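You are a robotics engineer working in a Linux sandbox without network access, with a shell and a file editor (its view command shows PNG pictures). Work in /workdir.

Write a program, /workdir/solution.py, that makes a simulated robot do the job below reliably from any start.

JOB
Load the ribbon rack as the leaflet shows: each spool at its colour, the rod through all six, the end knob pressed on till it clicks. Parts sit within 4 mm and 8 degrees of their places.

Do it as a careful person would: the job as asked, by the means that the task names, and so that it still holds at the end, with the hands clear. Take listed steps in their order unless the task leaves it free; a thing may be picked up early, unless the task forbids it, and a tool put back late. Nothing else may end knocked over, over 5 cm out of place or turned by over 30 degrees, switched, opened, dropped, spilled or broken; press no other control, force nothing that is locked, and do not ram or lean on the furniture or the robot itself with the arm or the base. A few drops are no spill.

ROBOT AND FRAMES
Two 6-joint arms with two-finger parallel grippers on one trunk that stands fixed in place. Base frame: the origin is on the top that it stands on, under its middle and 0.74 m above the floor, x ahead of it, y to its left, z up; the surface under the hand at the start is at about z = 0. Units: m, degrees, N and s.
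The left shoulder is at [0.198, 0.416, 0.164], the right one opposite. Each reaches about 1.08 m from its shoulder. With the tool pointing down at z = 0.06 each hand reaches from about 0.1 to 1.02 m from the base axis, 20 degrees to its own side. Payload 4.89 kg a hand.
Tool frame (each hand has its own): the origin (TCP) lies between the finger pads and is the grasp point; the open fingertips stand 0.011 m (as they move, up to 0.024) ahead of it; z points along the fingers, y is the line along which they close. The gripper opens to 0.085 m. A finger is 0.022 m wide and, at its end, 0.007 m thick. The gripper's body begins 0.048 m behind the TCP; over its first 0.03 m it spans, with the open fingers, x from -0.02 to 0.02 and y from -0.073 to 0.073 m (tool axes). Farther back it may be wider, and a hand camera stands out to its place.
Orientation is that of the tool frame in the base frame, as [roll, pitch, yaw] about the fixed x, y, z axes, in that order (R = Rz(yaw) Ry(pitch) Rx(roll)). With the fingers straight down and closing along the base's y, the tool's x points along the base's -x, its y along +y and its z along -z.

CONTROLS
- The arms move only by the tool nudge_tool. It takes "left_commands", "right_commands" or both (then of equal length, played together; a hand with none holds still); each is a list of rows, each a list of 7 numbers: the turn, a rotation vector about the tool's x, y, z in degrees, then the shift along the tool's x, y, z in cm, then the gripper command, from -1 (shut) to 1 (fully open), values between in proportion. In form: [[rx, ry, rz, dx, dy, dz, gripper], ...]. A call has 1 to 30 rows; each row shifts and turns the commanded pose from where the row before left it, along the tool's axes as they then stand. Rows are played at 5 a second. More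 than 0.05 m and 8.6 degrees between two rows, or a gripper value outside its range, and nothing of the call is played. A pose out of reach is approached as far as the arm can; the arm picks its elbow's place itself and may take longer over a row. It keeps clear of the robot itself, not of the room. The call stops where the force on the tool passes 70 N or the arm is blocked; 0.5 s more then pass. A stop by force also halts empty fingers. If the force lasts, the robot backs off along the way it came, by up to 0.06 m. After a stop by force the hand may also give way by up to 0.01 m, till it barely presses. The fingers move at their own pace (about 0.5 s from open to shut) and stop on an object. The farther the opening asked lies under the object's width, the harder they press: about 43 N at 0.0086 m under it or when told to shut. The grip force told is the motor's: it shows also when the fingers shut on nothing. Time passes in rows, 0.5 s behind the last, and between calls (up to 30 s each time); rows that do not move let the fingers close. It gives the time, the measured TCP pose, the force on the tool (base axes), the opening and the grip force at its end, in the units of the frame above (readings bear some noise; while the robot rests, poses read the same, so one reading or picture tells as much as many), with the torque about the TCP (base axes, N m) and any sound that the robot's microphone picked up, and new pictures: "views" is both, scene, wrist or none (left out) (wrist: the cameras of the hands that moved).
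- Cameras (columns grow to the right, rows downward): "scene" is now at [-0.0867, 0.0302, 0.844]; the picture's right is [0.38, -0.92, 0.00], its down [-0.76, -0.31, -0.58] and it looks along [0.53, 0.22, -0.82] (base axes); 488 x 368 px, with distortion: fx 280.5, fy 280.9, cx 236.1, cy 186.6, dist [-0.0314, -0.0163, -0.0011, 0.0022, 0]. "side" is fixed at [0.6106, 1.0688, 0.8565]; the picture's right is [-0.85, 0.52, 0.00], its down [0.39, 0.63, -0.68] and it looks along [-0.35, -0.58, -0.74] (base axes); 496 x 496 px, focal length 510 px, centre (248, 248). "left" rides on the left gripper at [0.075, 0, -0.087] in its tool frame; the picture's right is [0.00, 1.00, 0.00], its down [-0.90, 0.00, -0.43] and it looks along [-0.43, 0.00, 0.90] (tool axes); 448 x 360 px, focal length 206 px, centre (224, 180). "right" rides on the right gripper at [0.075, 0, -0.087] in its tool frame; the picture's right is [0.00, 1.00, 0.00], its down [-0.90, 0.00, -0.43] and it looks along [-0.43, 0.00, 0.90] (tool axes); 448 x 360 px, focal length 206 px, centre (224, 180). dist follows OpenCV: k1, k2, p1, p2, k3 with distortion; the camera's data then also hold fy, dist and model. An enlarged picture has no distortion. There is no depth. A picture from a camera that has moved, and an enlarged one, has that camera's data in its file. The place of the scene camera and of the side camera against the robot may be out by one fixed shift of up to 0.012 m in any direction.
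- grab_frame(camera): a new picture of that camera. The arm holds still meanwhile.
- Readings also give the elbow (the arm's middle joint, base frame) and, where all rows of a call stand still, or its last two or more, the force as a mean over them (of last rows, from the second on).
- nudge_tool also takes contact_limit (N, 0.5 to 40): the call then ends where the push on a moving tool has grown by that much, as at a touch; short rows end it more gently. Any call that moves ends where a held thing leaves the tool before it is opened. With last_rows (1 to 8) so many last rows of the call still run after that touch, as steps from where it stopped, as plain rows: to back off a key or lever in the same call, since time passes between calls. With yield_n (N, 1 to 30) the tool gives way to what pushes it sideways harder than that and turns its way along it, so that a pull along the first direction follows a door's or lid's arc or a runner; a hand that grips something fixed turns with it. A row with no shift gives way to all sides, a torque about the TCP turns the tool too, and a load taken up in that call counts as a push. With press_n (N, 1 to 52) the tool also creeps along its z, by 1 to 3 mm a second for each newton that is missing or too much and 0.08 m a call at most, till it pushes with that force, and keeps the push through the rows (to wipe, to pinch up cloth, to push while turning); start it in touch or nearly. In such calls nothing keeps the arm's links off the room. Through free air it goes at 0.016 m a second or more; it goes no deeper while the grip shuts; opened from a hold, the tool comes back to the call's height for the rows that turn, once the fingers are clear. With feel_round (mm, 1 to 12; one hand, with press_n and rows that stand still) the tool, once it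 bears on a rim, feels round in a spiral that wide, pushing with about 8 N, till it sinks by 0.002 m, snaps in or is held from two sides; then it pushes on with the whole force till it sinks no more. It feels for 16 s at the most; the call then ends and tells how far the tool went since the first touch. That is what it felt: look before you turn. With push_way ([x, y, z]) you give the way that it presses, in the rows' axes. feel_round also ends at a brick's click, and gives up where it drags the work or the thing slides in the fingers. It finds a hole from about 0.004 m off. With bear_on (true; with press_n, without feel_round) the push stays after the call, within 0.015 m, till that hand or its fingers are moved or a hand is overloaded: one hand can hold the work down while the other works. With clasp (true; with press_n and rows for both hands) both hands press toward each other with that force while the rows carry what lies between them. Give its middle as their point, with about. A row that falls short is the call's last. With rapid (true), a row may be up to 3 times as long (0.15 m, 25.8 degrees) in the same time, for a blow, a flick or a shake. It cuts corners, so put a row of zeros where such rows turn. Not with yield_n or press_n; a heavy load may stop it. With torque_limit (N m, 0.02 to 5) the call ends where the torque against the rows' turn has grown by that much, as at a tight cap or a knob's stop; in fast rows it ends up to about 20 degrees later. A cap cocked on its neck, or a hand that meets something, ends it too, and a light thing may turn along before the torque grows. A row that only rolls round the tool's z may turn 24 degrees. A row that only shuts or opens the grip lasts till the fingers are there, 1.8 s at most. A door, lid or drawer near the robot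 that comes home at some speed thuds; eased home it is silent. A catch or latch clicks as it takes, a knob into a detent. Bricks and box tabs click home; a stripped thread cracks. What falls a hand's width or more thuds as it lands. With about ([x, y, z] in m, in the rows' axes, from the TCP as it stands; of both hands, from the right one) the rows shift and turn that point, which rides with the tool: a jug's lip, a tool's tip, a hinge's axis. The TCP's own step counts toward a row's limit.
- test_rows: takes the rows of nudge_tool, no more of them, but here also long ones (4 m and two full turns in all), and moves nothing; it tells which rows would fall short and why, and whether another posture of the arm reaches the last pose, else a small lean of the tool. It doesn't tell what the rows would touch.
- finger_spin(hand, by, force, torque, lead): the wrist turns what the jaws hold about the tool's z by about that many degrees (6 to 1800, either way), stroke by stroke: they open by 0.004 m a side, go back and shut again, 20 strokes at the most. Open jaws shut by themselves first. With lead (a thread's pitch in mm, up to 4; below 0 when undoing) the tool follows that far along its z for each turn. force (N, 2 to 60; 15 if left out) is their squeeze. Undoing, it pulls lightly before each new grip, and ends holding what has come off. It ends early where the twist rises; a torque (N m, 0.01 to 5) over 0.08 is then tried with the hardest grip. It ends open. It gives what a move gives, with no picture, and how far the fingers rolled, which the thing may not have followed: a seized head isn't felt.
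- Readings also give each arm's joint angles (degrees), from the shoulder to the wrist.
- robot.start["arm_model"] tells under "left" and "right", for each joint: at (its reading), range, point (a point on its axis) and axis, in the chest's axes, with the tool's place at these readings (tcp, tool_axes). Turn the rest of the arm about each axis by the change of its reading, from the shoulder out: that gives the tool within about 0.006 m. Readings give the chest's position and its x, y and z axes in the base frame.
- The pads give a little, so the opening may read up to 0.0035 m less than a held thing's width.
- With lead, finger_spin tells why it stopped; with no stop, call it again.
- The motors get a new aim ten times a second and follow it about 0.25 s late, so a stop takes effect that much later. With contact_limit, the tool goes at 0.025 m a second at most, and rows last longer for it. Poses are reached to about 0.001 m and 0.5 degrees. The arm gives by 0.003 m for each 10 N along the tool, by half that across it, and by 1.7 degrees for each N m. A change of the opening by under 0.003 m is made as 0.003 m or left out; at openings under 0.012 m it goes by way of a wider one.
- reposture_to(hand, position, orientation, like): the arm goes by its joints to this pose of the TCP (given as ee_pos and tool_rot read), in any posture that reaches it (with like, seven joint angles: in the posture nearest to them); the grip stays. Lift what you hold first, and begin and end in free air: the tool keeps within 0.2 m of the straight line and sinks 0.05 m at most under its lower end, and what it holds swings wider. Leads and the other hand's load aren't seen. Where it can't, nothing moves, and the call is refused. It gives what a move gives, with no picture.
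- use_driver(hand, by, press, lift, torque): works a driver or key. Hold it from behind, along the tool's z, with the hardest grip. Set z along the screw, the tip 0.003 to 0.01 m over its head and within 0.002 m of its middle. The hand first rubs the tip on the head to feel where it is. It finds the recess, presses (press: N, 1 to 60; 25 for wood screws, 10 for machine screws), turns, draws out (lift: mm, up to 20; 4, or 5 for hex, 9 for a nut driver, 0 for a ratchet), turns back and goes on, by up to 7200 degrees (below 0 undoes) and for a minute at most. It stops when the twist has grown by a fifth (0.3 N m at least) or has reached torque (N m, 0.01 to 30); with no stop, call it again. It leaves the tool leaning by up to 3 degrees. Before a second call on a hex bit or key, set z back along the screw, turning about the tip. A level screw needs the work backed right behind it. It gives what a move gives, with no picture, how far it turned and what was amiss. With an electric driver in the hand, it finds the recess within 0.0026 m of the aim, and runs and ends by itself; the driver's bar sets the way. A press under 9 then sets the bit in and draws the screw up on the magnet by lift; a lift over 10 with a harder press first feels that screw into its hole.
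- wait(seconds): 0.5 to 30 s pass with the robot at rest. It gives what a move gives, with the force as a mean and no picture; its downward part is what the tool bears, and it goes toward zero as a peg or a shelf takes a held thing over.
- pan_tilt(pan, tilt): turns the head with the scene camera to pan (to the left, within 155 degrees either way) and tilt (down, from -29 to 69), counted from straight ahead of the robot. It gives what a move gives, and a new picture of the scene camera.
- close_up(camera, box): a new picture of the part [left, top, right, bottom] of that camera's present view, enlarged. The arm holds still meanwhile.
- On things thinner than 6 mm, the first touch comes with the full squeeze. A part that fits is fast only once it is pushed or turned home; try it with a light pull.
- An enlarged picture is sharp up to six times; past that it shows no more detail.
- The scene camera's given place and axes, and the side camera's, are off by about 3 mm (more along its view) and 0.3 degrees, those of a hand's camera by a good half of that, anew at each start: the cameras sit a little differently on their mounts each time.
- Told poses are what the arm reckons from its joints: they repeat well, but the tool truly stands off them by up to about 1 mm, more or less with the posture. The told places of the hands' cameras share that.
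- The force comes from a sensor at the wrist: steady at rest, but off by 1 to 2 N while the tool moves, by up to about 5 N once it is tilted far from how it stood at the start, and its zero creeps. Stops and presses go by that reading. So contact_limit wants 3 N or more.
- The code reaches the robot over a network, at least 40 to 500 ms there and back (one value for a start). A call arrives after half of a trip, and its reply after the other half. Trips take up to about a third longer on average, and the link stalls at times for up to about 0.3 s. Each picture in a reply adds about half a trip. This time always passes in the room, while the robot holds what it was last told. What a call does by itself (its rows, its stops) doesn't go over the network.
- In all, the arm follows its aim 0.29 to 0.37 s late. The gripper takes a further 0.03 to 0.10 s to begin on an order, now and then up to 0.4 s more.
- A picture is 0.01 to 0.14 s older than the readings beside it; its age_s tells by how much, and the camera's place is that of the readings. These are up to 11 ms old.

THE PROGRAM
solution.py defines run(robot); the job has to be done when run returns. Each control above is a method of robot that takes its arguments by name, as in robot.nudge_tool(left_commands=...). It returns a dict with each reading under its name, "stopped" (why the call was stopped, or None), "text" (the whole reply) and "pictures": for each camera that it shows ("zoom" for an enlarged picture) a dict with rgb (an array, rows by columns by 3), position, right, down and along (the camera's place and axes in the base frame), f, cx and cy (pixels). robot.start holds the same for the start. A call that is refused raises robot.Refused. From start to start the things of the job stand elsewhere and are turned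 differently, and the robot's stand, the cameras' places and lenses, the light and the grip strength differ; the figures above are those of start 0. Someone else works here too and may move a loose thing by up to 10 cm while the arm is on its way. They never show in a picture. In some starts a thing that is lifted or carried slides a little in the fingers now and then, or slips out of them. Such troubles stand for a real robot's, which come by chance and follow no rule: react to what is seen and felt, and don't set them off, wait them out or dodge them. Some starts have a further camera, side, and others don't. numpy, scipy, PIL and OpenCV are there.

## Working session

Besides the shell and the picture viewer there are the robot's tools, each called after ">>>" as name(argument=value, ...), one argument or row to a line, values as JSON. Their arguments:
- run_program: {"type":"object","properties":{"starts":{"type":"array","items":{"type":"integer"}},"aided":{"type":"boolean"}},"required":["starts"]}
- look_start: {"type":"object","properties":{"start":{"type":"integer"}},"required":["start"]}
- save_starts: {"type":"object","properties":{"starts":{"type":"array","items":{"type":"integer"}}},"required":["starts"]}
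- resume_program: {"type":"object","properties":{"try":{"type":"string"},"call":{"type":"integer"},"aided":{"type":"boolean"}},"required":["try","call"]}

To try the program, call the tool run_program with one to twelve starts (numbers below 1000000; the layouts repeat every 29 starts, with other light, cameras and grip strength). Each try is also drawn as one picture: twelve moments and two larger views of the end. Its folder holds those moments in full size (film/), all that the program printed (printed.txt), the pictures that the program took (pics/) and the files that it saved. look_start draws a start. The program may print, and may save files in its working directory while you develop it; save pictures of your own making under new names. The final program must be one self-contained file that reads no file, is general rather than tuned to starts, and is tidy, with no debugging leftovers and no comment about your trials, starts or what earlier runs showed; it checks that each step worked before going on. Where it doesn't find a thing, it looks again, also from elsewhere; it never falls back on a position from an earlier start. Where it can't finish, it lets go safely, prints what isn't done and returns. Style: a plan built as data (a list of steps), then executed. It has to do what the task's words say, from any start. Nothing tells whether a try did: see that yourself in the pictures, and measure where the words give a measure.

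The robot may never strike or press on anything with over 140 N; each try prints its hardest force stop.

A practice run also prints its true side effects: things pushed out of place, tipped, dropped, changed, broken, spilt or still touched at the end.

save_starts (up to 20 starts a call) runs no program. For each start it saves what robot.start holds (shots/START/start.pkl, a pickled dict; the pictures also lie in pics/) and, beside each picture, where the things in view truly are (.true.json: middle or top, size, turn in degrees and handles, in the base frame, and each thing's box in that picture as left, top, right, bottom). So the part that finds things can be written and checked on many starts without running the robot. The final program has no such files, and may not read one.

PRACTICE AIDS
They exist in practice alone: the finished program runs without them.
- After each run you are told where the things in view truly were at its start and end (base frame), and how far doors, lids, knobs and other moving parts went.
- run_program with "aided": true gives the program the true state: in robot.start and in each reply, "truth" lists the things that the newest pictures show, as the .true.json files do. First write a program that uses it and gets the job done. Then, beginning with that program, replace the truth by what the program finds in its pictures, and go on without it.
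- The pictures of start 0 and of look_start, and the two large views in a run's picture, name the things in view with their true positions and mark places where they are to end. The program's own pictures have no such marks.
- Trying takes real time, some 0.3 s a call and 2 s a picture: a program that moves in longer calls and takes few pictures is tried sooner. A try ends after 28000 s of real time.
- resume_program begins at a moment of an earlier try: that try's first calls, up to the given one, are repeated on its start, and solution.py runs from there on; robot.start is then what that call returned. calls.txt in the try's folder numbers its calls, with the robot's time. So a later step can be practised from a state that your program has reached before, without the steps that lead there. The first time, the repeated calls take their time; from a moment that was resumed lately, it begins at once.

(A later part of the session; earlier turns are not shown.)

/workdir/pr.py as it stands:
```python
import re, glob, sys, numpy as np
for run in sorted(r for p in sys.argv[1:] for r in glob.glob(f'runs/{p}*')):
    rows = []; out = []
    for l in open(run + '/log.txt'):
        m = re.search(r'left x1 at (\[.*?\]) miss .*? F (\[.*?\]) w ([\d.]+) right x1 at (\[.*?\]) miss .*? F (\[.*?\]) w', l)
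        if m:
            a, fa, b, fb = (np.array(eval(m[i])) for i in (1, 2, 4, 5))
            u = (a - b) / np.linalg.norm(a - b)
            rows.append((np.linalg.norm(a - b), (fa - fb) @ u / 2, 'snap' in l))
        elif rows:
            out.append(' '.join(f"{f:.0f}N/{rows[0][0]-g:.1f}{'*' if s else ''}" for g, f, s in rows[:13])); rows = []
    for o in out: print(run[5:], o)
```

```bash
cd /workdir && grep -B7 -A22 "TROUBLE the left hand touched" runs/027_start123/log.txt | grep -v "fit \[" | cut -c1-170 | grep -v "close_up" | head -26; grep -B5 "TROUBLE the knob has slipped" runs/027_start126/log.txt | head -6 | cut -c1-170; python3 pr.py 027 | cut -c1-200
```

```text
  #38 t=72.0   left x1 at [499.2, 163.5, 362.6] miss [-0.2, -0.1, 0.0] 0.16deg F [-0.5, -0.7, -0.3] w 76.5  
  #39 t=75.0   right x11 at [370.6, -287.0, 557.0] miss [-0.4, -1.2, -0.4] 0.20deg F [-0.3, 0.0, -0.2] w 85.3  
  #40 t=78.7   left x14 at [324.5, -182.9, 127.0] miss [1.1, 0.2, -1.4] 0.60deg F [0.1, -0.2, -0.2] w 76.5  
    locate rack: [322.3, -183.1, 9.0] z[0.0, 0.0, 1.0] yaw -178.1 ERR [0.1, -0.6, 0.0] true yaw -178.0 tilt 0
  #42 t=80.8  {'cl': 5.0} left x5 at [322.3, -182.7, 103.7] miss [-0.0, 0.4, 0.3] 0.20deg F [-0.2, 0.1, 0.3] w 76.5  
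  #43 t=84.1  {'cl': 5.0} left x12 at [322.4, -183.4, 51.9] miss [0.1, -0.3, 8.5] 0.47deg F [0.2, -0.4, -0.4] w 76.5 STOP touch 
!! TROUBLE the left hand touched something on its way in
== let go (call 43, cpu 4)
  #44 t=85.8 wait {'seconds': 1.0}   
  #45 t=89.6  {'cl': 15.0} left x15 at [322.3, -182.6, 122.4] miss [-0.0, 0.5, 0.5] 0.47deg F [-0.4, -0.1, -0.4] w 76.5  
  #46 t=90.6  {'cl': 15.0} right x1 at [370.6, -286.8, 556.9] miss [0.0, 0.2, -0.1] 0.10deg F [-0.3, 0.1, 0.1] w 85.3  
== take the hands clear (call 46, cpu 4)
  #47 t=93.7   left x11 at [418.9, 58.5, 361.0] miss [0.1, 0.2, 0.3] 0.25deg F [-0.2, -0.6, -0.5] w 76.5  
  #48 t=94.9   left x1 at [419.0, 58.6, 360.8] miss [0.1, 0.1, -0.2] 0.14deg F [-0.3, -0.6, -0.9] w 85.3  
  #49 t=95.9   right x1 at [371.2, -285.8, 556.8] miss [0.2, -0.0, -0.6] 0.32deg F [-0.1, 0.2, -0.2] w 85.3  
== find the board (call 49, cpu 4)
== find the rack (call 49, cpu 4)
  #50 t=98.6   right x9 at [281.5, -424.6, 353.8] miss [-0.0, -0.6, 0.6] 0.22deg F [0.1, 0.0, 0.3] w 85.3  
  #52 t=101.1   left x7 at [552.0, 286.5, 359.8] miss [0.3, 0.3, -0.9] 0.10deg F [0.7, -0.9, 0.2] w 85.3  
  #53 t=104.4   right x12 at [280.8, -22.8, 353.8] miss [-0.7, 1.2, 0.6] 0.22deg F [0.6, -0.2, 0.4] w 85.3  
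    locate rack: [267.4, -256.9, 9.0] z[0.0, 0.0, 1.0] yaw -178.8 ERR [0.3, -0.4, 0.0] true yaw -179.0 tilt 0
== check the left camera (call 54, cpu 5)
== check the right camera (call 54, cpu 5)
== find the parts (call 54, cpu 5)
  #55 t=108.7   right x15 at [271.4, -268.9, 226.6] miss [0.3, -0.0, -0.6] 0.20deg F [0.2, 0.1, 0.5] w 85.3  
    locate knob: [437.1, 523.8, 20.0] z[0.0, -0.0, -1.0] yaw 0.0 ERR [0.1, 0.8, 0.0] true yaw -142.0 tilt 0
  #312 t=674.6  {'cl': 5.0} left x6 at [443.8, 535.4, 95.1] miss [-0.1, -0.1, -0.3] 0.24deg F [-1.4, -1.5, -1.5] w 46.3  
  #313 t=678.0  {'cl': 5.0} left x12 at [443.4, 535.1, 35.2] miss [-0.5, -0.4, -0.2] 0.33deg F [-0.8, -0.8, -0.7] w 46.3  
  #314 t=679.6   left x1 at [443.4, 535.1, 35.0] miss [-0.5, -0.4, -0.4] 0.24deg F [-0.9, -1.0, -0.1] w 21.6  
  #315 t=681.3   left x2 at [443.3, 534.6, 70.4] miss [-0.6, -0.9, -0.0] 0.24deg F [-0.8, -1.4, -1.9] w 0.0 STOP stopped in row 2 (left hand): the held thing left the too
!! TROUBLE the knob has slipped out of the fingers
027_start116 4N/0.0 6N/0.2 9N/0.3 11N/0.4 15N/0.6 16N/1.5*
027_start121 5N/0.0 7N/0.4 10N/0.4 13N/0.8 14N/1.4 15N/2.3 16N/3.4 18N/5.4 21N/6.2*
027_start123 5N/0.0 8N/0.1 12N/0.4 14N/0.5 17N/1.7*
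027_start124 3N/0.0 7N/0.3 10N/0.5 12N/0.5 14N/0.7 17N/1.1 20N/2.9*
027_start125 4N/0.0 8N/0.1 10N/0.2 14N/0.4 16N/1.8*
027_start126 3N/0.0 5N/0.4 8N/0.6 11N/1.5*
```

```bash
cd /workdir && wc -l src/*.py && cat build.sh && cat src/c_body.py src/h_hands.py
```

```text
  262 src/a_base.py
  106 src/b_arm.py
  224 src/c_body.py
  157 src/d_vision.py
  155 src/e_finders.py
  134 src/f_table.py
  257 src/g_planner.py
  242 src/h_hands.py
  413 src/i_job.py
   41 src/j_plan.py
 1991 total
#!/bin/bash
# ./build.sh dev | final
cd /workdir
if [ "$1" = final ]; then cat src/*.py > solution.py; else cat src/*.py devwrap.py $2 > solution.py; fi
python3 -c "import ast;ast.parse(open('solution.py').read())" && wc -l solution.py


class Body:
    """Both arms as the robot reports them: what they have room for, and their moves."""

    ROW_STEP, ROW_SWING, ROW_JOINT = 0.04, 8.0, 10.0
    TRAVEL_ROOM, LINK_MARGIN = 0.012, 8 * MM

    def __init__(self, robot):
        self.robot = robot
        self.reading = robot.start
        self.arms = {hand: Arm(hand, robot.start) for hand in HANDS}
        self.aim = {hand: self.pose(hand) for hand in HANDS}
        self.asked = {hand: FULL_OPENING for hand in HANDS}
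        self.held = {hand: None for hand in HANDS}
        self.load = {hand: None for hand in HANDS}
        self.clicked = False

    # What the robot tells.

    def pose(self, hand):
        pose = shift(*self.reading[hand + "_ee_pos"])
        pose[:3, :3] = Rotation.from_euler("xyz", self.reading[hand + "_tool_rot"], degrees=True).as_matrix()
        return pose

    def opening(self, hand):
        return self.reading[hand + "_grip_width"]

    def force(self, hand):
        return np.array(self.reading[hand + "_ft_force"])

    def call(self, control, **arguments):
        try:
            reply = getattr(self.robot, control)(**arguments)
        except self.robot.Refused as refusal:
            raise Trouble(f"{control} was refused: {refusal}") from None
        if "left_ee_pos" in reply:
            self.reading = reply
        self.clicked |= bool(re.search(r"heard:.*(snap|click)", reply["text"]))
        return reply

    def hold(self, hand, name, pose):
        """Note that the hand holds a part at this pose in its tool frame."""
        self.held[hand], self.load[hand] = (name, pose), balls_of(name, pose)

    def forget(self, hand):
        self.held[hand] = self.load[hand] = None

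    def check_grips(self):
        for hand in HANDS:
            name, _ = self.held[hand] or (None, None)
            if name and self.opening(hand) < 4 * MM:
                self.forget(hand)
                raise Trouble(f"the {title(name)} has slipped out of the fingers")

    # Room.

    def outline(self, hand, poses, opening=FULL_OPENING):
        """The balls of the whole arm and hand at each pose."""
        links = self.arms[hand].balls(self.arms[hand].joints(poses))
        return np.concatenate([*links, carried(poses, np.vstack([PALM_BALLS, finger_balls(opening)]))], 1)

    def standing(self, hand):
        """The balls of the arm and its load as they stand now."""
        poses = self.aim[hand][None]
        parts = [self.outline(hand, poses, self.opening(hand))[0], self.arms[hand].column]
        if self.load[hand] is not None:
            parts.append(carried(poses, self.load[hand])[0])
        return np.vstack(parts)

    def room(self, hand, poses, solids, opening=FULL_OPENING, load=None, others=None):
        """The least clearance of arm, hand and load at each pose; negative where it cannot be taken.

        `others` are the balls of the other arm; left out, only its fixed column counts.
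        Forearm and wrist feel no touch, so they keep a margin from the solids.
        """
        arm, poses = self.arms[hand], np.reshape(poses, (-1, 4, 4))
        joints = arm.joints(poses)
        reached = np.flatnonzero(arm.slack(joints) > 0)
        room = np.full(len(poses), -1.0)
        others = self.arms[OTHER[hand]].column if others is None else others
        tool = np.vstack([PALM_BALLS, finger_balls(opening)] + ([] if load is None else [load]))
        for chunk in np.array_split(reached, math.ceil(len(reached) / 150)) if len(reached) else ():
            upper, fore, wrist = arm.balls(joints[chunk])
            held = carried(poses[chunk], tool)
            end = np.concatenate([wrist, held], 1)
            moving = np.concatenate([upper, fore, end], 1)
            padded = np.concatenate([fore, wrist], 1) + [0, 0, 0, self.LINK_MARGIN]
            room[chunk] = np.min([room_around(np.concatenate([upper, padded, held], 1), solids),
                                  room_between(moving, others), room_between(end, arm.column),
                                  room_between(end, upper), room_between(held, fore)], 0)
        return room

    def strain(self, hand, poses):
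        """A cost that grows as the arm nears a joint's end or has to reach far."""
        arm = self.arms[hand]
        joints = arm.joints(poses)
        cost = np.exp(-arm.slack(joints) / 8) + np.exp((40 - joints[..., 2]) / 25) * 0.5
        return np.nan_to_num(cost, nan=9.0)

    # Routes through free air.

    def route(self, hand, goal, solids, others=None):
        """Legs of closely spaced poses that lead to the goal with room to spare, or None."""
        arm, start = self.arms[hand], self.aim[hand]

        def room(poses):
            return self.room(hand, poses, solids, self.opening(hand), self.load[hand], others)

        def swing(a, b):
            first, last = arm.joints(a), arm.joints(b)
            count = math.ceil(np.nan_to_num(np.abs(last - first).max()) / 1.5) + 2
            return arm.poses(np.linspace(first, last, count)[1:])

        def glide(a, b):
            poses = swing(a, b)
            poses[:, :3, 3] = np.linspace(place(a), place(b), len(poses) + 1)[1:]
            return poses

        def at_height(pose, z):
            return raised(pose, z - pose[2, 3])

        def ways():
            yield from ([way(start, goal)] for way in (glide, swing))
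            tops = max(start[2, 3], goal[2, 3]) + np.array([0, 0.03, 0.07, 0.15, 0.3])
            for top, way in itertools.product(tops, (glide, swing)):
                a, b = at_height(start, top), at_height(goal, top)
                yield [straight(start, a), way(a, b), straight(b, goal)]
            random = np.random.default_rng(0)
            for spread in np.linspace(8, 45, 150):
                a, b = (raised(pose, random.uniform(0, 0.15)) for pose in (start, goal))
                via = arm.poses((arm.joints(a) + arm.joints(b)) / 2 + random.normal(0, spread, 6))
                if np.isfinite(via).all() and room(via)[0] > self.TRAVEL_ROOM:
                    yield [straight(start, a), swing(a, via), swing(via, b), straight(b, goal)]

        here, there = room([start, goal])
        if there <= 0:
            return None
        needed = min(self.TRAVEL_ROOM, here, there) - MM
        for legs in ways():
            poses = np.concatenate([start[None], *legs])
            smooth = np.abs(np.diff(arm.joints(poses), axis=0)).max() < self.ROW_JOINT
            if smooth and room(poses[::4]).min() > needed and room(poses).min() > needed:
                return legs
        return None

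    def follow(self, hand, legs):
        """Play a route, with a short rest at each corner. Rows add up, so the aim is then set by the reading."""
        arm, waypoints = self.arms[hand], []
        start = last = self.aim[hand]
        for leg in legs:
            if len(leg) == 1 and distance(last, leg[0]) < 0.1 * MM and np.allclose(last, leg[0], atol=1e-3):
                continue
            for pose, following in zip(leg, leg[1:]):
                if (distance(last, following) > self.ROW_STEP
                        or np.linalg.norm(rotation_between(last, following)) > self.ROW_SWING
                        or np.abs(arm.joints(following) - arm.joints(last)).max() > self.ROW_JOINT):
                    waypoints.append(pose)
                    last = pose
            last = leg[-1]
            waypoints += [last, last]
        if waypoints:
            self.expect_free(hand, self.play({hand: waypoints[:-1]}), 5 * MM + 0.015 * distance(start, last))
            pose = self.pose(hand)
            self.aim[hand] = pose @ turn(*rotation_between(pose, last) * 0.6)

    # Moves.

    def play(self, waypoints, **options):
        """Send each hand through its waypoints, one a row. Returns why the robot stopped, or None."""
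        count = max(len(poses) for poses in waypoints.values())
        for first in range(0, count, 30):
            rows = {}
            for hand, poses in waypoints.items():
                rows[hand + "_commands"] = [self._row(hand, poses[min(i, len(poses) - 1)])
                                            for i in range(first, min(count, first + 30))]
            try:
                stopped = self.call("nudge_tool", **rows, **options)["stopped"]
            except Trouble:
                self.aim.update({hand: self.pose(hand) for hand in waypoints})
                raise
            if stopped:
                self.aim.update({hand: self.pose(hand) for hand in waypoints})
            self.check_grips()
            if stopped:
                return stopped
        return None

    def _row(self, hand, pose):
        last, self.aim[hand] = self.aim[hand], pose
        step = last[:3, :3].T @ (place(pose) - place(last))
        grip = 2 * self.asked[hand] / FULL_OPENING - 1
        return [float(v) for v in (*rotation_between(last, pose), *step * 100, grip)]

    def expect_free(self, hand, stopped, slack=5 * MM):
        """Raise unless the hand has come to its aim unhindered."""
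        if stopped:
            raise Trouble(f"the {hand} hand was stopped on its way: {stopped}")
        pose = self.pose(hand)
        if distance(pose, self.aim[hand]) > slack or np.linalg.norm(rotation_between(pose, self.aim[hand])) > 2.5:
            self.aim[hand] = pose
            raise Trouble(f"the {hand} hand fell short of its aim")

    def slide(self, hand, goal, step=0.025):
        """A straight move through free air."""
        self.expect_free(hand, self.play({hand: straight(self.aim[hand], goal, step, self.ROW_SWING)}))

    def feel(self, hand, goal, limit, step=5 * MM):
        """A slow straight move that ends at a touch, with the aim left on its line. Returns whether it touched."""
        start = self.aim[hand]
        stopped = self.play({hand: straight(start, goal, step)}, contact_limit=limit)
        if stopped and "force" not in stopped:
            raise Trouble(f"the {hand} hand was stopped on its way: {stopped}")
        if stopped and "line" in stopped:
            path = straight(start, goal, 0.1 * MM)
            self.aim[hand] = path[np.argmin(np.linalg.norm(place(path) - place(self.pose(hand)), axis=1))]
        return bool(stopped)

    def set_opening(self, hand, opening):
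        """Open or shut the fingers and return the opening that they reach."""
        if opening != self.asked[hand]:
            self.asked[hand] = opening
            self.play({hand: [self.aim[hand]]})
        return self.opening(hand)


# ---------------------------------------------------------------- moving about, looking, taking and setting down

def around(pose, margin):
    """The x range and y range around a pose."""
    return tuple((middle - margin, middle + margin) for middle in place(pose)[:2])


def key_points(name, pose):
    """Points that a picture of the part has to hold."""
    if name == "rack":
        return apply(pose, [(SLOT_X[colour], DOT_Y, DOT_Z) for colour in COLOURS])
    return np.vstack([solid.skin(0.03) for solid in solids_of(name, pose)])


def above(point):
    """A cost for a camera's place that grows with its distance from the upright through the point."""
    return lambda camera: 20 * math.dist(camera[:2], point[:2])


class Worker:
    """The robot at its table: what every step of the job is made of."""

    ARM_GAP, TOUCH = 0.04, 5.0

    def __init__(self, robot):
        self.body, self.table = Body(robot), Table()
        self.eyes, self.planner = Eyes(self.body), Planner(self.body, self.table)
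        self.taken_at, self.way_out = {}, {}

    # Moving about.

    def travel(self, hand, goal, then=(), other_stays=False):
        """Take the hand to the goal, with the other arm clear of it there and at the poses that follow."""
        body, other = self.body, OTHER[hand]
        needed = body.outline(hand, np.array([goal, *then])).reshape(-1, 4)
        if not other_stays and room_between(needed, body.standing(other)) < self.ARM_GAP:
            self.park(other, needed)
        legs = body.route(hand, goal, self.table.solids(), body.standing(other))
        if legs is None and not other_stays:
            self.park(other, np.vstack([needed, body.standing(hand)]))
            legs = body.route(hand, goal, self.table.solids(), body.standing(other))
        if legs is None:
            raise Trouble(f"the {hand} hand finds no free way")
        body.follow(hand, legs)

    def park(self, hand, needed):
        """Take the arm up and away from the balls that mark the room needed."""
        body, arm = self.body, self.body.arms[hand]
        now, solids = arm.joints(body.aim[hand]), self.table.solids()
        joints = np.array([(pan, lift, elbow, lift + elbow, 90, np.clip(now[5], -120, 120))
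                           for pan in range(-105, 31, 15) for lift, elbow in ((0, 88), (-25, 105), (-15, 70))], float)
        poses = arm.poses(joints)
        gaps = np.array([room_between(balls, needed) for balls in body.outline(hand, poses)])
        merits = np.minimum(gaps, 0.2) - np.abs(joints - now).max(1) / 1500
        for i in np.argsort(-merits)[:8]:
            legs = body.route(hand, poses[i], solids, body.standing(OTHER[hand])) if gaps[i] > 0.01 else None
            if legs is not None:
                return body.follow(hand, legs)
        raise Trouble(f"the {hand} arm cannot get out of the way")

    def rise(self, hand, height):
        self.body.slide(hand, raised(self.body.aim[hand], height), 0.02)

    def approach(self, hand, goal):
        """Go straight to the goal, where nothing should be touched."""
        if self.body.feel(hand, goal, self.TOUCH):
            raise Trouble(f"the {hand} hand touched something on its way in")
        self.body.expect_free(hand, None)

    def settle(self, hand, goal, tolerance=0.4 * MM, point=(0, 0, 0)):
        """Trim the aim until this point of the tool frame reads as standing where the goal has it."""
        for _ in range(3):
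            miss = apply(goal, point) - apply(self.body.pose(hand), point)
            if np.linalg.norm(miss) < tolerance:
                return
            self.approach(hand, moved(self.body.aim[hand], 0.7 * miss))

    def way_to(self, hand, goal, direction):
        """How far the hand still is from the goal along a direction."""
        return (place(goal) - place(self.body.pose(hand))) @ direction

    # Looking.

    def face(self, points, reach, other_stays=False, **options):
        """Bring a camera to where it sees the points. Returns its hand."""
        body, middle = self.body, middle_of(points)
        if other_stays:
            options["others"] = body.standing(OTHER[options["hands"][0]])
        hand, pose = self.planner.view(points, reach, **options)
        width = min(0.15, np.linalg.norm(points - middle, axis=1).max())
        sight = line((*middle, width), (*apply(pose, CAMERA_PLACE), 0.03), 6)
        if not other_stays and room_between(sight, body.standing(OTHER[hand])) < 0:
            self.park(OTHER[hand], np.vstack([sight, body.outline(hand, pose[None])[0]]))
        self.travel(hand, pose, other_stays=other_stays)
        return hand

    def look(self, points, reach, **options):
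        """An enlarged picture of the points from a place chosen for it."""
        return self.eyes.close(self.face(points, reach, **options), points)

    def locate(self, name, pictures, area):
        table = self.table
        if name == "rack":
            return find_rack(pictures, area)
        if name == "rod":
            return find_rod(pictures, area)
        if name in COLOURS:
            return find_round(name, pictures, area, table.floor, hint=table.loose.get(name))
        heads = [place(table.pose("rod") @ ROD_HEAD)] if "rod" in {**table.loose, **table.fitted} else []
        knob = find_round(name, pictures, area, table.floor, heads, table.loose.get(name))
        return None if knob is None else with_bore_seen(knob, pictures)

    def measure(self, hand, name):
        """Look at a loose part from where the hand stands. Returns how far it lies from where it was thought."""
        before = self.table.pose(name)
        middle = before @ shift(z=-ROD_LENGTH / 2) if name == "rod" else before
        pose = self.locate(name, [self.eyes.close(hand, key_points(name, before))], around(middle, 0.012))
        if pose is None:
            pose = self.locate(name, [self.eyes.wide(hand)], around(middle, 0.12))
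        if pose is None:
            raise Trouble(f"the {title(name)} is not where it was")
        if name in COLOURS or name == "knob":
            sign = math.copysign(1, axis(pose) @ axis(before)) if name in COLOURS else 1
            spin = before[:3, 0] if abs(axis(pose) @ before[:3, 0]) < 0.9 else None
            pose = frame(place(pose), sign * axis(pose), spin)
        self.table.loose[name] = pose
        return np.linalg.norm(key_points(name, pose) - key_points(name, before), axis=1).max()

    def inspect(self, name, reach=0.22, **options):
        """Bring a camera over a loose part and measure it."""
        for _ in range(3):
            hand = self.face(key_points(name, self.table.pose(name)), reach, **options)
            if self.measure(hand, name) < 0.012:
                return
        raise Trouble(f"the {title(name)} does not stay in place")

    def refit_rack(self, pictures, dots=3):
        """Measure the rack in pictures that show at least so many of its dots. Returns how far it had moved."""
        before = self.table.pose("rack")
        freedom = (5 * MM, 5 * MM, 0.5 * MM * (len(pictures) > 1), 0, 0, 3)
        pose, found, _ = fit(pictures, shapes_of("rack"), raised(before, BOARD_TOP - before[2, 3]), freedom, 6 * MM)
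        if np.sum(np.greater(found, 0.6)) < dots:
            raise Trouble("the rack is not where it was")
        self.table.loose["rack"] = pose
        return np.linalg.norm(key_points("rack", pose) - key_points("rack", before), axis=1).max()

    def refit_spool(self, hand, picture):
        """Measure how the held spool lies in the fingers."""
        tool, (colour, held) = self.body.pose(hand), self.body.held[hand]
        pose, found, _ = fit([picture], shapes_of(colour), tool @ held, (3 * MM, 0.5 * MM, 2 * MM, 0, 4, 0.5),
                             0.011, tool[:3, :3])
        if max(found) < 0.6:
            raise Trouble(f"the {title(colour)} does not lie in the fingers as it was taken")
        self.body.hold(hand, colour, inverse(tool) @ pose)

    def refit_knob(self, hand):
        """Measure how far the held knob has slid, by its dark upper edge in front of the rack's wood."""
        tool, (_, held) = self.body.pose(hand), self.body.held[hand]
        knob = tool @ held
        picture = self.eyes.close(hand, key_points("knob", knob)).against_wood(place(knob))
        sight = frame(place(knob), place(knob) - place(picture.pose), tool[:3, 0])
        pose, found, _ = fit([picture], lambda _: [("dark", 1, knob_cloud())], knob, (3 * MM, 0, 0, 0, 0, 0),
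                             4 * MM, sight[:3, :3])
        if found[0] > 0.2:
            self.body.hold(hand, "knob", inverse(tool) @ pose)

    # Taking and setting down.

    def take(self, hand, name, grip, look=True):
        """Grip a part at the planned pose. Returns False if the part has been moved and a new plan is due."""
        body, grip = self.body, inverse(self.table.pose(name)) @ grip
        body.set_opening(hand, OPENING[name])
        planned = self.table.pose(name) @ grip
        self.travel(hand, raised(planned, Planner.HOVER), [planned])
        if look and self.measure(hand, name) > 6 * MM:
            return False
        goal = self.table.pose(name) @ grip
        self.approach(hand, raised(goal, 0.06))
        self.approach(hand, goal)
        self.settle(hand, goal, 0.8 * MM)
        self.shut(hand, name)
        self.taken_at[hand] = body.aim[hand]
        held = inverse(body.pose(hand)) @ self.table.loose.pop(name)
        body.hold(hand, name, shift(y=-held[1, 3]) @ held)
        return True

    def shut(self, hand, name):
        reached = self.body.set_opening(hand, 0.0)
        if not -3.5 * MM < reached - WIDTH[name] < 2 * MM:
            raise Trouble(f"the {hand} fingers shut to {reached / MM:.0f} mm, not to {WIDTH[name] / MM:.0f} mm")

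    def release(self, hand, opening):
        """Open the fingers. Returns the pose of what they held."""
        pose = self.body.pose(hand) @ self.body.held[hand][1]
        self.body.forget(hand)
        self.body.set_opening(hand, opening)
        return pose

    def set_down(self, hand, goal, slack=0.012):
        """Lower the held part until it bears, within `slack` of the goal's height, let go of it and rise."""
        body, (name, _) = self.body, self.body.held[hand]
        self.travel(hand, raised(goal, 0.025), [goal, raised(goal, Planner.HOVER)])
        if not body.feel(hand, raised(goal, 8 * MM), 4.0):
            body.feel(hand, raised(goal, -8 * MM), 4.0, 2 * MM)
        has_slid = body.opening(hand) < WIDTH[name] - 4 * MM
        if self.way_to(hand, goal, -UP) > slack and not has_slid:
            raise Trouble(f"something lies where the {title(name)} was to stand")
        self.table.loose[name] = self.release(hand, OPENING[name])
        body.slide(hand, raised(body.aim[hand], 0.015), 5 * MM)
        self.rise(hand, Planner.HOVER - 0.015)

    def let_go(self):
        """Back each hand out of the work, raise it and put back what it still holds."""
        body = self.body
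        body.call("wait", seconds=1.0)
        with contextlib.suppress(Trouble):
            body.check_grips()
        for hand in HANDS:
            if not body.held[hand] and body.asked[hand] == 0 and body.opening(hand) > 2 * MM:
                body.set_opening(hand, min(body.opening(hand) + 0.016, FULL_OPENING))
            if hand in self.way_out and body.feel(hand, self.way_out.pop(hand), 20.0) and body.held[hand]:
                self.release(hand, OPENING[body.held[hand][0]])
            body.feel(hand, raised(body.aim[hand], np.clip(0.2 - body.aim[hand][2, 3], 0, 0.07)), 15.0)
        for hand in HANDS:
            with contextlib.suppress(Trouble):
                if body.held[hand]:
                    self.set_down(hand, self.taken_at[hand], np.inf)
            if body.held[hand]:
                body.feel(hand, raised(body.aim[hand], -body.aim[hand][2, 3]), 4.0)
                self.release(hand, OPENING[body.held[hand][0]])
                self.rise(hand, Planner.HOVER)

    def withdraw(self):
        """Take both hands high and away from the board."""
        body = self.body
        middle = (0.4, 0.0, 0.0) if self.table.board is None else place(self.table.board)
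        for hand in HANDS:
            self.park(hand, np.vstack([body.standing(OTHER[hand]), (*middle, 0.15)]))
            if not body.held[hand]:
                body.set_opening(hand, FULL_OPENING)
```

```bash
cd /workdir && cat src/i_job.py src/j_plan.py
```

```text
# ---------------------------------------------------------------- the steps of the job

class Job(Worker):
    """Each step looks at how things stand, does what is left of it and checks the result."""

    HELD_PRESS, MOST_PRESS = 25.0, 55.0

    def undone(self):
        """What the job still lacks, in words."""
        fitted = self.table.fitted
        lacks = [f"the {colour} spool is not in its slot" for colour in COLOURS if colour not in fitted]
        lacks += ["the rod is not through"] * int(self.table.rod_out() > 2.5 * MM)
        return lacks + ["the knob has not clicked onto the rod"] * ("knob" not in fitted or not self.body.clicked)

    # Finding things.

    def find_work(self):
        body, table = self.body, self.table
        if table.board is not None:
            return
        body.play({hand: straight(aim, raised(aim, max(0.0, 0.4 - aim[2, 3])), 0.04) for hand, aim in body.aim.items()})
        pictures = []
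        for x, y in ((0.3, 0.35), (0.34, 0.15), (0.26, 0.5)):
            for hand, side in (("right", -1), ("left", 1)):
                self.travel(hand, downward(x, side * y, 0.4))
                pictures.append(self.eyes.wide(hand))
            board = find_board(pictures)
            leaflet = None if board is None else find_leaflet(pictures, board)
            if leaflet is not None:
                table.board, table.leaflet = board, leaflet
                return
        raise Trouble("the board and its leaflet are not to be seen")

    def overviews(self):
        """Ever more pictures of the board, from straight above and then from other sides, with the area to search."""
        (front, back), _ = self.table.area(0.06)
        corners = np.array([(x, y, 0) for x in (-0.175, 0.175) for y in (-0.225, 0.225)])
        rounds = ((0, 0, 0.2, 0.06), (180, 15, 0.3, 0.06), (90, 0, 0.12, 0.15), (-90, 0, 0.4, 0.3))
        for yaw, lean, spread, margin in rounds:
            pictures = []
            for y in (-spread, spread):
                middle = ((front + back) / 2, self.table.board[1, 3] + y, BOARD_TOP)
                with contextlib.suppress(NoRoom):
                    hand = self.face(middle + corners, 0.44, yaws=yaw + np.array([0, -25, 25]), leans=(lean,))
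                    pictures.append(self.eyes.close(hand, middle + corners) if margin < 0.1 else self.eyes.wide(hand))
            if pictures:
                yield pictures, self.table.area(margin)

    def seek(self, names):
        """Look over the table until all the named parts are found."""
        table, missing = self.table, list(names)
        table.surveyed = False
        for pictures, area in self.overviews():
            for name in list(missing):
                pose = self.locate(name, pictures, area)
                if pose is not None:
                    table.loose[name] = pose
                    missing.remove(name)
            if not missing:
                return
        raise Trouble(f"the {title(missing[0])} is not to be seen")

    def calibrate(self, hand):
        """Learn how the hand's camera sits on its mount, from the rack's dots seen from all sides."""
        if hand in self.eyes.checked:
            return
        self.inspect("rack", 0.26, hands=[hand])
        rack = self.table.pose("rack")
        dots, pictures = key_points("rack", rack), []
        options = self.planner.views(hand, dots, 0.24, range(0, 360, 15), (0, -25, 25))
        for yaw in (-135, -45, 45, 135):
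            wanted = downward(0, 0, 0, yaw)
            pose, = self.planner.cheapest([(cost + np.linalg.norm(rotation_between(pose, wanted)) / 25, pose)
                                           for cost, pose in options], "look at the rack")
            self.travel(hand, pose)
            pictures.append(self.eyes.close(hand, dots))
        rack, found, mount = fit(pictures, shapes_of("rack"), rack, (0.01, 0.01, 0.5 * MM, 0, 0, 3), 6 * MM,
                                 mount_freedom=(2 * MM,) * 3 + (0.2,) * 3)
        if np.mean(found) < 0.7:
            raise Trouble("the views of the rack do not agree")
        self.table.loose["rack"], self.eyes.mount[hand] = rack, mount
        self.eyes.checked.add(hand)

    def find_rack(self):
        self.seek(["rack"])

    def find_parts(self):
        """See what is in the rack and find every other part."""
        table = self.table
        self.review_slots()
        if "rest" in table.loose and "rod" not in table.loose and "knob" not in table.fitted:
            self.review_rod()
        missing = [name for name in ("rod", "knob", *COLOURS) if name not in table.fitted]
        if missing:
            self.seek(missing)
        if "rest" not in table.loose:
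            rod = table.pose("rod")
            x, y, _ = place(rod @ shift(z=-ROD_LENGTH / 2))
            table.loose["rest"] = frame((x, y, BOARD_TOP), UP, np.cross(axis(rod), UP))
        table.surveyed = True

    def review_slots(self):
        """See from above which spools sit in their slots."""
        table = self.table
        rack = table.pose("rack")
        points = np.vstack([key_points("rack", rack)] + [key_points(name, rack @ seat(name)) for name in COLOURS])
        picture = self.look(points, 0.27, dislike=above(apply(rack, [0, -0.03, 0])))
        self.refit_rack([picture])
        rack = table.pose("rack")
        for colour in COLOURS:
            pose, found, _ = fit([picture], shapes_of(colour, 1), rack @ seat(colour),
                                 (2 * MM, 2 * MM, MM, 0, 3, 3), 5 * MM, rack[:3, :3])
            if found[0] > 0.4 and distance(pose, rack @ seat(colour)) < 4.5 * MM:
                table.fitted[colour] = seat(colour)
                table.loose.pop(colour, None)
            elif "rod" not in table.fitted:
                table.fitted.pop(colour, None)

    def review_rod(self, other_stays=False):
        """See with the right hand's camera whether the rod is in the rack, and how far."""
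        table = self.table
        rack, out = table.pose("rack"), min(table.rod_out(), 0.15)
        head = rack @ ROD_HOME @ shift(z=-out) @ ROD_HEAD
        picture = self.look(np.vstack([key_points("knob", head @ shift(z=-0.02)), key_points("rack", rack)[2:]]), 0.24,
                            hands=["right"], other_stays=other_stays,
                            dislike=above(apply(rack, [PLATE_OUTER + 0.02, -0.03, 0])))
        self.refit_rack([picture])
        rack = table.pose("rack")
        guesses = [rack @ ROD_HOME @ shift(z=-z) for z in np.arange(0, out + 0.03, 0.01)]
        rod = find_on_axis("rod", [picture], guesses, rack)
        if rod is None:
            table.fitted.pop("rod", None)
        else:
            table.fitted["rod"] = inverse(rack) @ rod
            table.loose.pop("rod", None)

    # The rack and the spools.

    def turn_rack(self):
        """Stand the empty rack across the board, its purple end to the right, where both ends can be reached."""
        for _ in range(4):
            move = None if self.table.fitted else self.planner.rack_move()
            if move is None:
                return
            hand, grip, goal = move
            if self.take(hand, "rack", grip):
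                self.rise(hand, 0.02)
                self.set_down(hand, goal)
            self.inspect("rack")
        raise Trouble("the rack does not come to stand where both its ends can be reached")

    def pick_up(self, name, ways):
        """Take a spool or the knob in a way that leads to its place; while there is none, set it on its rim."""
        for _ in range(6):
            try:
                hand, grip, stand = self.planner.taking(name, ways())
            except NoRoom:
                self.inspect(name)
                hand, grip, stand = self.planner.taking(name, ways())
            if self.take(hand, name, grip):
                self.rise(hand, 0.035)
                if stand is None:
                    return hand
                self.set_down(hand, stand)
        raise Trouble(f"the {title(name)} does not stay in place")

    def load_spool(self, colour):
        """Stand the spool on its rim, take it from above and lower it into the slot at its dot."""
        body, table = self.body, self.table
        if colour in table.fitted:
            return
        hand = self.pick_up(colour, lambda: self.planner.seatings(colour))
        if not any(self.lower_spool(hand, colour) for _ in range(4)):
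            raise Trouble(f"the {colour} spool does not go down into its slot")
        self.release(hand, 0.068)
        table.fitted[colour] = seat(colour)
        body.slide(hand, raised(body.aim[hand], 0.03), 0.01)
        self.rise(hand, 0.05)

    def lower_spool(self, hand, colour):
        """Measure the held spool and the rack in one picture and lower the spool. Returns whether it is seated."""
        body, table = self.body, self.table
        over = self.planner.over_slot(colour, table.pose("rack"))
        self.travel(hand, raised(over, 0.074), [over])
        tool, dots = body.pose(hand), key_points("rack", table.pose("rack"))
        near = dots[np.argsort(np.linalg.norm(dots - place(tool @ shift(0.045)), axis=1))[:4]]
        picture = self.eyes.close(hand, np.vstack([near, key_points(colour, tool @ body.held[hand][1])]), 8 * MM)
        self.refit_spool(hand, picture)
        if self.refit_rack([picture], 2) > 5 * MM:
            return False
        rack, (_, held) = table.pose("rack"), body.held[hand]
        goal = with_part_at(frame(place(rack @ seat(colour)), over[:3, 0] @ rack[:3, 0] * rack[:3, 0]),
                            frame(place(held), axis(held) * axis(held)[0]))
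        clear_of_plate = moved(goal, 1.5 * MM * goal[:3, 0] * (colour in ("red", "purple")))
        self.approach(hand, raised(clear_of_plate, 0.06))
        if not body.feel(hand, raised(clear_of_plate, 0.021), 4.0):
            self.settle(hand, raised(goal, 0.021))
            body.feel(hand, raised(body.aim[hand], -0.026), 4.0, 2.5 * MM)
        if self.way_to(hand, goal, -UP) < 3 * MM:
            return True
        body.slide(hand, raised(body.aim[hand], 0.06), 0.015)
        return False

    def check_spools(self):
        if "rod" not in self.table.fitted:
            self.review_slots()
        for colour in COLOURS:
            if colour not in self.table.fitted:
                raise Trouble(f"the {colour} spool does not sit in its slot")

    # The rod.

    def start_rod(self):
        """Take the rod by its shaft and slide its first half in from the purple end."""
        table = self.table
        if "rod" in table.fitted:
            return
        heading = yaw_of(frame((0, 0, 0), UP, axis(table.pose("rod"))))
        self.inspect("rod", 0.24, hands=["right"], yaws=heading + np.array([-110, -90, -70, 70, 90, 110]))
        grip, hold = self.planner.rod_taking()
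        self.take("right", "rod", grip, look=False)
        self.rise("right", 0.03)
        if not any(self.insert_rod(hold, drop) for drop in (0.5 * MM, 2 * MM, -MM)):
            raise Trouble("the rod does not slide in")
        table.fitted["rod"] = inverse(table.pose("rack")) @ self.release("right", OPENING["rod"])
        self.way_out.clear()
        self.rise("right", 0.05)

    def insert_rod(self, hold, drop):
        """Slide the held rod in, this much under the holes' middle. Returns whether it went in."""
        body = self.body
        self.line_up_rod(hold)
        self.brace_rack()
        rack, (_, held) = self.table.pose("rack"), body.held["right"]
        before = with_part_at(raised(rack @ on_rod_axis(PLATE_OUTER + 4 * MM), -drop), held)
        inside = moved(before, -(Planner.ROD_FIRST_DEPTH + 4 * MM) * rack[:3, 0])
        self.way_out["right"] = moved(before, 0.016 * rack[:3, 0])
        if not body.feel("right", before, self.TOUCH):
            self.settle("right", before, 0.6 * MM, place(held))
            body.feel("right", moved(body.aim["right"], place(inside) - place(before)), 8.0)
        if self.way_to("right", inside, -rack[:3, 0]) < 0.02:
            return True
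        body.slide("right", self.way_out["right"], 8 * MM)
        self.way_out.clear()
        self.unbrace_rack()
        return False

    def line_up_rod(self, hold):
        """Hold the rod before the purple plate and measure it against the rack with the other hand's camera."""
        body, table = self.body, self.table
        rack = table.pose("rack")
        before, inside = self.planner.threading(rack, *hold)
        self.travel("right", raised(before, 0.03), [before, inside])
        self.approach("right", before)
        tool = body.pose("right")
        rod = tool @ body.held["right"][1]
        shaft = apply(rod, line((0, 0, -0.13), (0, 0, 0), 8))
        wood = solids_of("rest", table.pose("rest")) + solids_of("rack", rack)

        def dislike(camera):
            sight = unit(shaft - camera)
            behind = as_balls(line(shaft + 0.01 * sight, shaft + 0.08 * sight, 8).reshape(-1, 3))
            return 3 * np.abs(sight @ axis(rod)).mean() + 2 * (room_around(behind, wood) < 0.012)

        pictures = [self.look(np.vstack([shaft, key_points("rack", rack)[2:]]), 0.22, hands=["left"], other_stays=True,
                              dislike=dislike, yaws=range(0, 360, 15), leans=leans)
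                    for leans in ((0, 12), (-25, -35, 50, 60))]
        self.refit_rack(pictures, 4)
        rod, found, _ = fit(pictures, lambda _: [("wood", 1, rod_end(0.13)), ("wood", 1, rod_end(0.02))], rod,
                            (5 * MM, 3 * MM, 8 * MM, 0.7, 3, 0), 0.012, frame(place(rod), axis(rod), UP)[:3, :3])
        if np.mean(found) < 0.5:
            raise Trouble("the rod does not lie in the fingers as it was taken")
        body.hold("right", "rod", inverse(tool) @ rod)

    def brace_rack(self):
        """Set the left fingers behind the red plate, on both sides of its hole, unless they are there."""
        rack = self.table.pose("rack")
        brace, clear = (moved(self.planner.brace(rack), -gap * rack[:3, 0]) for gap in (1.5 * MM, 9.5 * MM))
        if distance(self.body.aim["left"], brace) > 8 * MM:
            self.body.set_opening("left", OPENING["rod"])
            self.travel("left", raised(clear, Planner.HOVER), [clear], other_stays=True)
            self.approach("left", clear)
            self.body.feel("left", brace, self.TOUCH, 2 * MM)

    def unbrace_rack(self):
        self.body.slide("left", moved(self.body.aim["left"], -8 * MM * self.table.pose("rack")[:3, 0]), 4 * MM)
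        self.rise("left", Planner.HOVER)

    def push_rod(self):
        """Take the rod by its head and push it on, held level, until the head lies on the purple plate."""
        body, table = self.body, self.table
        if table.rod_out() < 2.5 * MM:
            return
        self.brace_rack()
        self.review_rod(other_stays=True)
        rack, grip = table.pose("rack"), self.planner.head_grip(table.pose("rod"))
        body.set_opening("right", OPENING["knob"])
        self.travel("right", raised(grip, 0.05), [grip], other_stays=True)
        self.approach("right", grip)
        self.settle("right", grip, 0.6 * MM)
        self.shut("right", "knob")
        inward = -rack[:3, 0]
        home, aim = (moved(pose, table.rod_out() * inward) for pose in (body.pose("right"), body.aim["right"]))
        for aside, drop in ((0, 0.5), (0, 1.5), (0, -1), (1, 0.5), (-1, 0.5), (0, 2.5)):
            goal = moved(aim, rack[:3, :3] @ [-4 * MM, aside * MM, -drop * MM])
            body.feel("right", goal, 12.0)
            out = self.way_to("right", home, inward)
            table.fitted["rod"] = ROD_HOME @ shift(z=-max(out, 0))
            if out < 1.5 * MM:
                break
            body.slide("right", moved(goal, -(out + 0.012) * inward), 5 * MM)
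        body.set_opening("right", OPENING["knob"])
        self.unbrace_rack()
        self.rise("right", Planner.HOVER)
        self.review_rod()
        if table.rod_out() > 2.5 * MM:
            raise Trouble("the rod's head does not lie on the purple plate")

    # The knob.

    def fit_knob(self):
        """Press the knob onto the rod's tip, with the right fingers behind the rod's head, until it clicks."""
        body, table = self.body, self.table
        if "knob" in table.fitted:
            return
        self.refit_rack([self.look(key_points("rack", table.pose("rack"))[:4], 0.24, hands=["left"])])
        self.inspect("knob")
        self.pick_up("knob", self.planner.knob_grips)
        self.back_rod()
        body.clicked = False
        if not any(self.offer_knob(drop) for drop in (0, 1.5 * MM, -1.5 * MM)):
            raise Trouble("the knob does not go onto the rod")
        self.squeeze(self.HELD_PRESS)
        self.release("left", WIDTH["knob"] + 8 * MM)
        if not body.clicked:
            self.push_knob()
        if not body.clicked:
            raise Trouble("the knob does not click")
        table.fitted["knob"] = KNOB_HOME
        body.expect_free("left", body.play({hand: straight(body.aim[hand], self.way_out.pop(hand)) for hand in HANDS}))
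        for hand in HANDS:
            self.rise(hand, Planner.HOVER)

    def back_rod(self):
        """Set the shut right fingers behind the rod's head."""
        body, table = self.body, self.table
        rack, end = table.pose("rack"), place(ROD_HOME)[0] + ROD_LENGTH
        behind = self.planner.backstop(rack, end + 0.012)
        body.set_opening("right", 0.0)
        self.travel("right", raised(behind, Planner.HOVER), [behind])
        self.approach("right", behind)
        self.way_out["right"] = behind
        body.feel("right", self.planner.backstop(rack, end + 0.5 * MM), self.TOUCH, 2 * MM)

    def offer_knob(self, drop):
        """Slide the knob onto the rod's tip, this much under the hole's middle. Returns whether it went on."""
        body, table = self.body, self.table
        if "left" in self.way_out:
            body.slide("left", self.way_out.pop("left"), 5 * MM)
        knob = raised(table.pose("rack") @ KNOB_HOME, -drop)
        far = with_part_at(knob @ shift(z=-0.03), body.held["left"][1])
        self.travel("left", raised(far, 0.03), [far], other_stays=True)
        self.refit_knob("left")
        held = body.held["left"][1]
        far, near, home = (with_part_at(knob @ shift(z=-gap), held) for gap in (0.03, 0.018, 0))
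        self.approach("left", far)
        self.way_out["left"] = far
        self.approach("left", near)
        self.settle("left", near, 0.4 * MM, place(held))
        body.feel("left", moved(body.aim["left"], place(home) - place(near)), 4.0, 2 * MM)
        return self.way_to("left", home, axis(knob)) < 7 * MM

    def squeeze(self, most):
        """Move the hands toward each other until the knob clicks or they press so hard; ease off where they stand."""
        body, along = self.body, self.table.pose("rack")[:3, 0]
        aims, poses, unloaded = dict(body.aim), {hand: body.pose(hand) for hand in HANDS}, body.force("left")
        steps = {"left": 1.2 * MM * along, "right": -0.8 * MM * along}
        for _ in range(25):
            stopped = body.play({hand: [moved(body.aim[hand], steps[hand])] for hand in HANDS})
            if body.clicked or stopped or (unloaded - body.force("left")) @ along > most:
                break
        else:
            raise Trouble("the hands find nothing to press on")
        eased = {hand: moved(aims[hand], -self.way_to(hand, poses[hand], along) * along) for hand in HANDS}
        body.play({hand: straight(body.aim[hand], eased[hand], 3 * MM) for hand in HANDS})

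    def push_knob(self):
        """Press the knob, which hangs on the rod's tip, home with the corners of the shut left fingers."""
        body, knob = self.body, self.table.pose("rack") @ KNOB_HOME
        lean = angle_between(axis(body.aim["left"]), axis(knob))
        behind, home = (with_part_at(knob, inverse(leaning_grip(KNOB_HALF, 0.0, lean, WIDTH["knob"] + gap)))
                        for gap in (8 * MM, 0))
        self.way_out["left"] = behind
        body.slide("left", behind, 8 * MM)
        body.set_opening("left", 0.0)
        self.settle("left", behind)
        body.feel("left", moved(body.aim["left"], place(home) - place(behind)), 4.0, 2 * MM)
        self.squeeze(self.MOST_PRESS)

    def check_knob(self):
        """See that the knob sits on the rod, against the red plate."""
        table = self.table
        rack = table.pose("rack")
        picture = self.look(np.vstack([key_points("knob", rack @ KNOB_HOME), key_points("rack", rack)[:4]]), 0.22,
                            dislike=above(apply(rack, [-PLATE_OUTER - 0.02, -0.03, 0])))
        self.refit_rack([picture])
        rack = table.pose("rack")
        knob = find_on_axis("knob", [picture], [rack @ KNOB_HOME], rack)
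        if knob is None or distance(knob, rack @ KNOB_HOME) > 4 * MM:
            table.fitted.pop("knob")
            raise Trouble("the knob does not sit against the red plate")


# ---------------------------------------------------------------- the plan

Step = collections.namedtuple("Step", "what action arguments", defaults=[()])

PLAN = [
    Step("find the board", Job.find_work),
    Step("find the rack", Job.find_rack),
    *[Step(f"check the {hand} camera", Job.calibrate, [hand]) for hand in HANDS],
    Step("find the parts", Job.find_parts),
    Step("stand the rack where both ends can be reached", Job.turn_rack),
    *[Step(f"put the {colour} spool at its dot", Job.load_spool, [colour]) for colour in COLOURS],
    Step("check the six spools", Job.check_spools),
    Step("start the rod in the purple end", Job.start_rod),
    Step("push the rod through", Job.push_rod),
    Step("press the knob on at the red end", Job.fit_knob),
    Step("check the knob", Job.check_knob),
    Step("take the hands clear", Job.withdraw),
]
RETREAT = [Step("let go", Job.let_go), Step("take the hands clear", Job.withdraw)]
ATTEMPTS = 8


def run(robot):
    """Work through the plan. After a trouble, retreat and go through it again: finished steps pass at once."""
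    job, steps = Job(robot), collections.deque(PLAN)
    failures = collections.Counter()
    while steps:
        step = steps.popleft()
        try:
            step.action(job, *step.arguments)
        except Trouble as trouble:
            print(f"Could not {step.what}: {trouble}.")
            failures[step.what] += 1
            if max(failures.values()) < ATTEMPTS:
                steps = collections.deque(RETREAT + PLAN)
            elif failures[step.what] == ATTEMPTS:
                steps = collections.deque(RETREAT)
    undone = job.undone()
    print("Not done: " + "; ".join(undone) + "." if undone else "The rack is loaded and the knob has clicked.")
```

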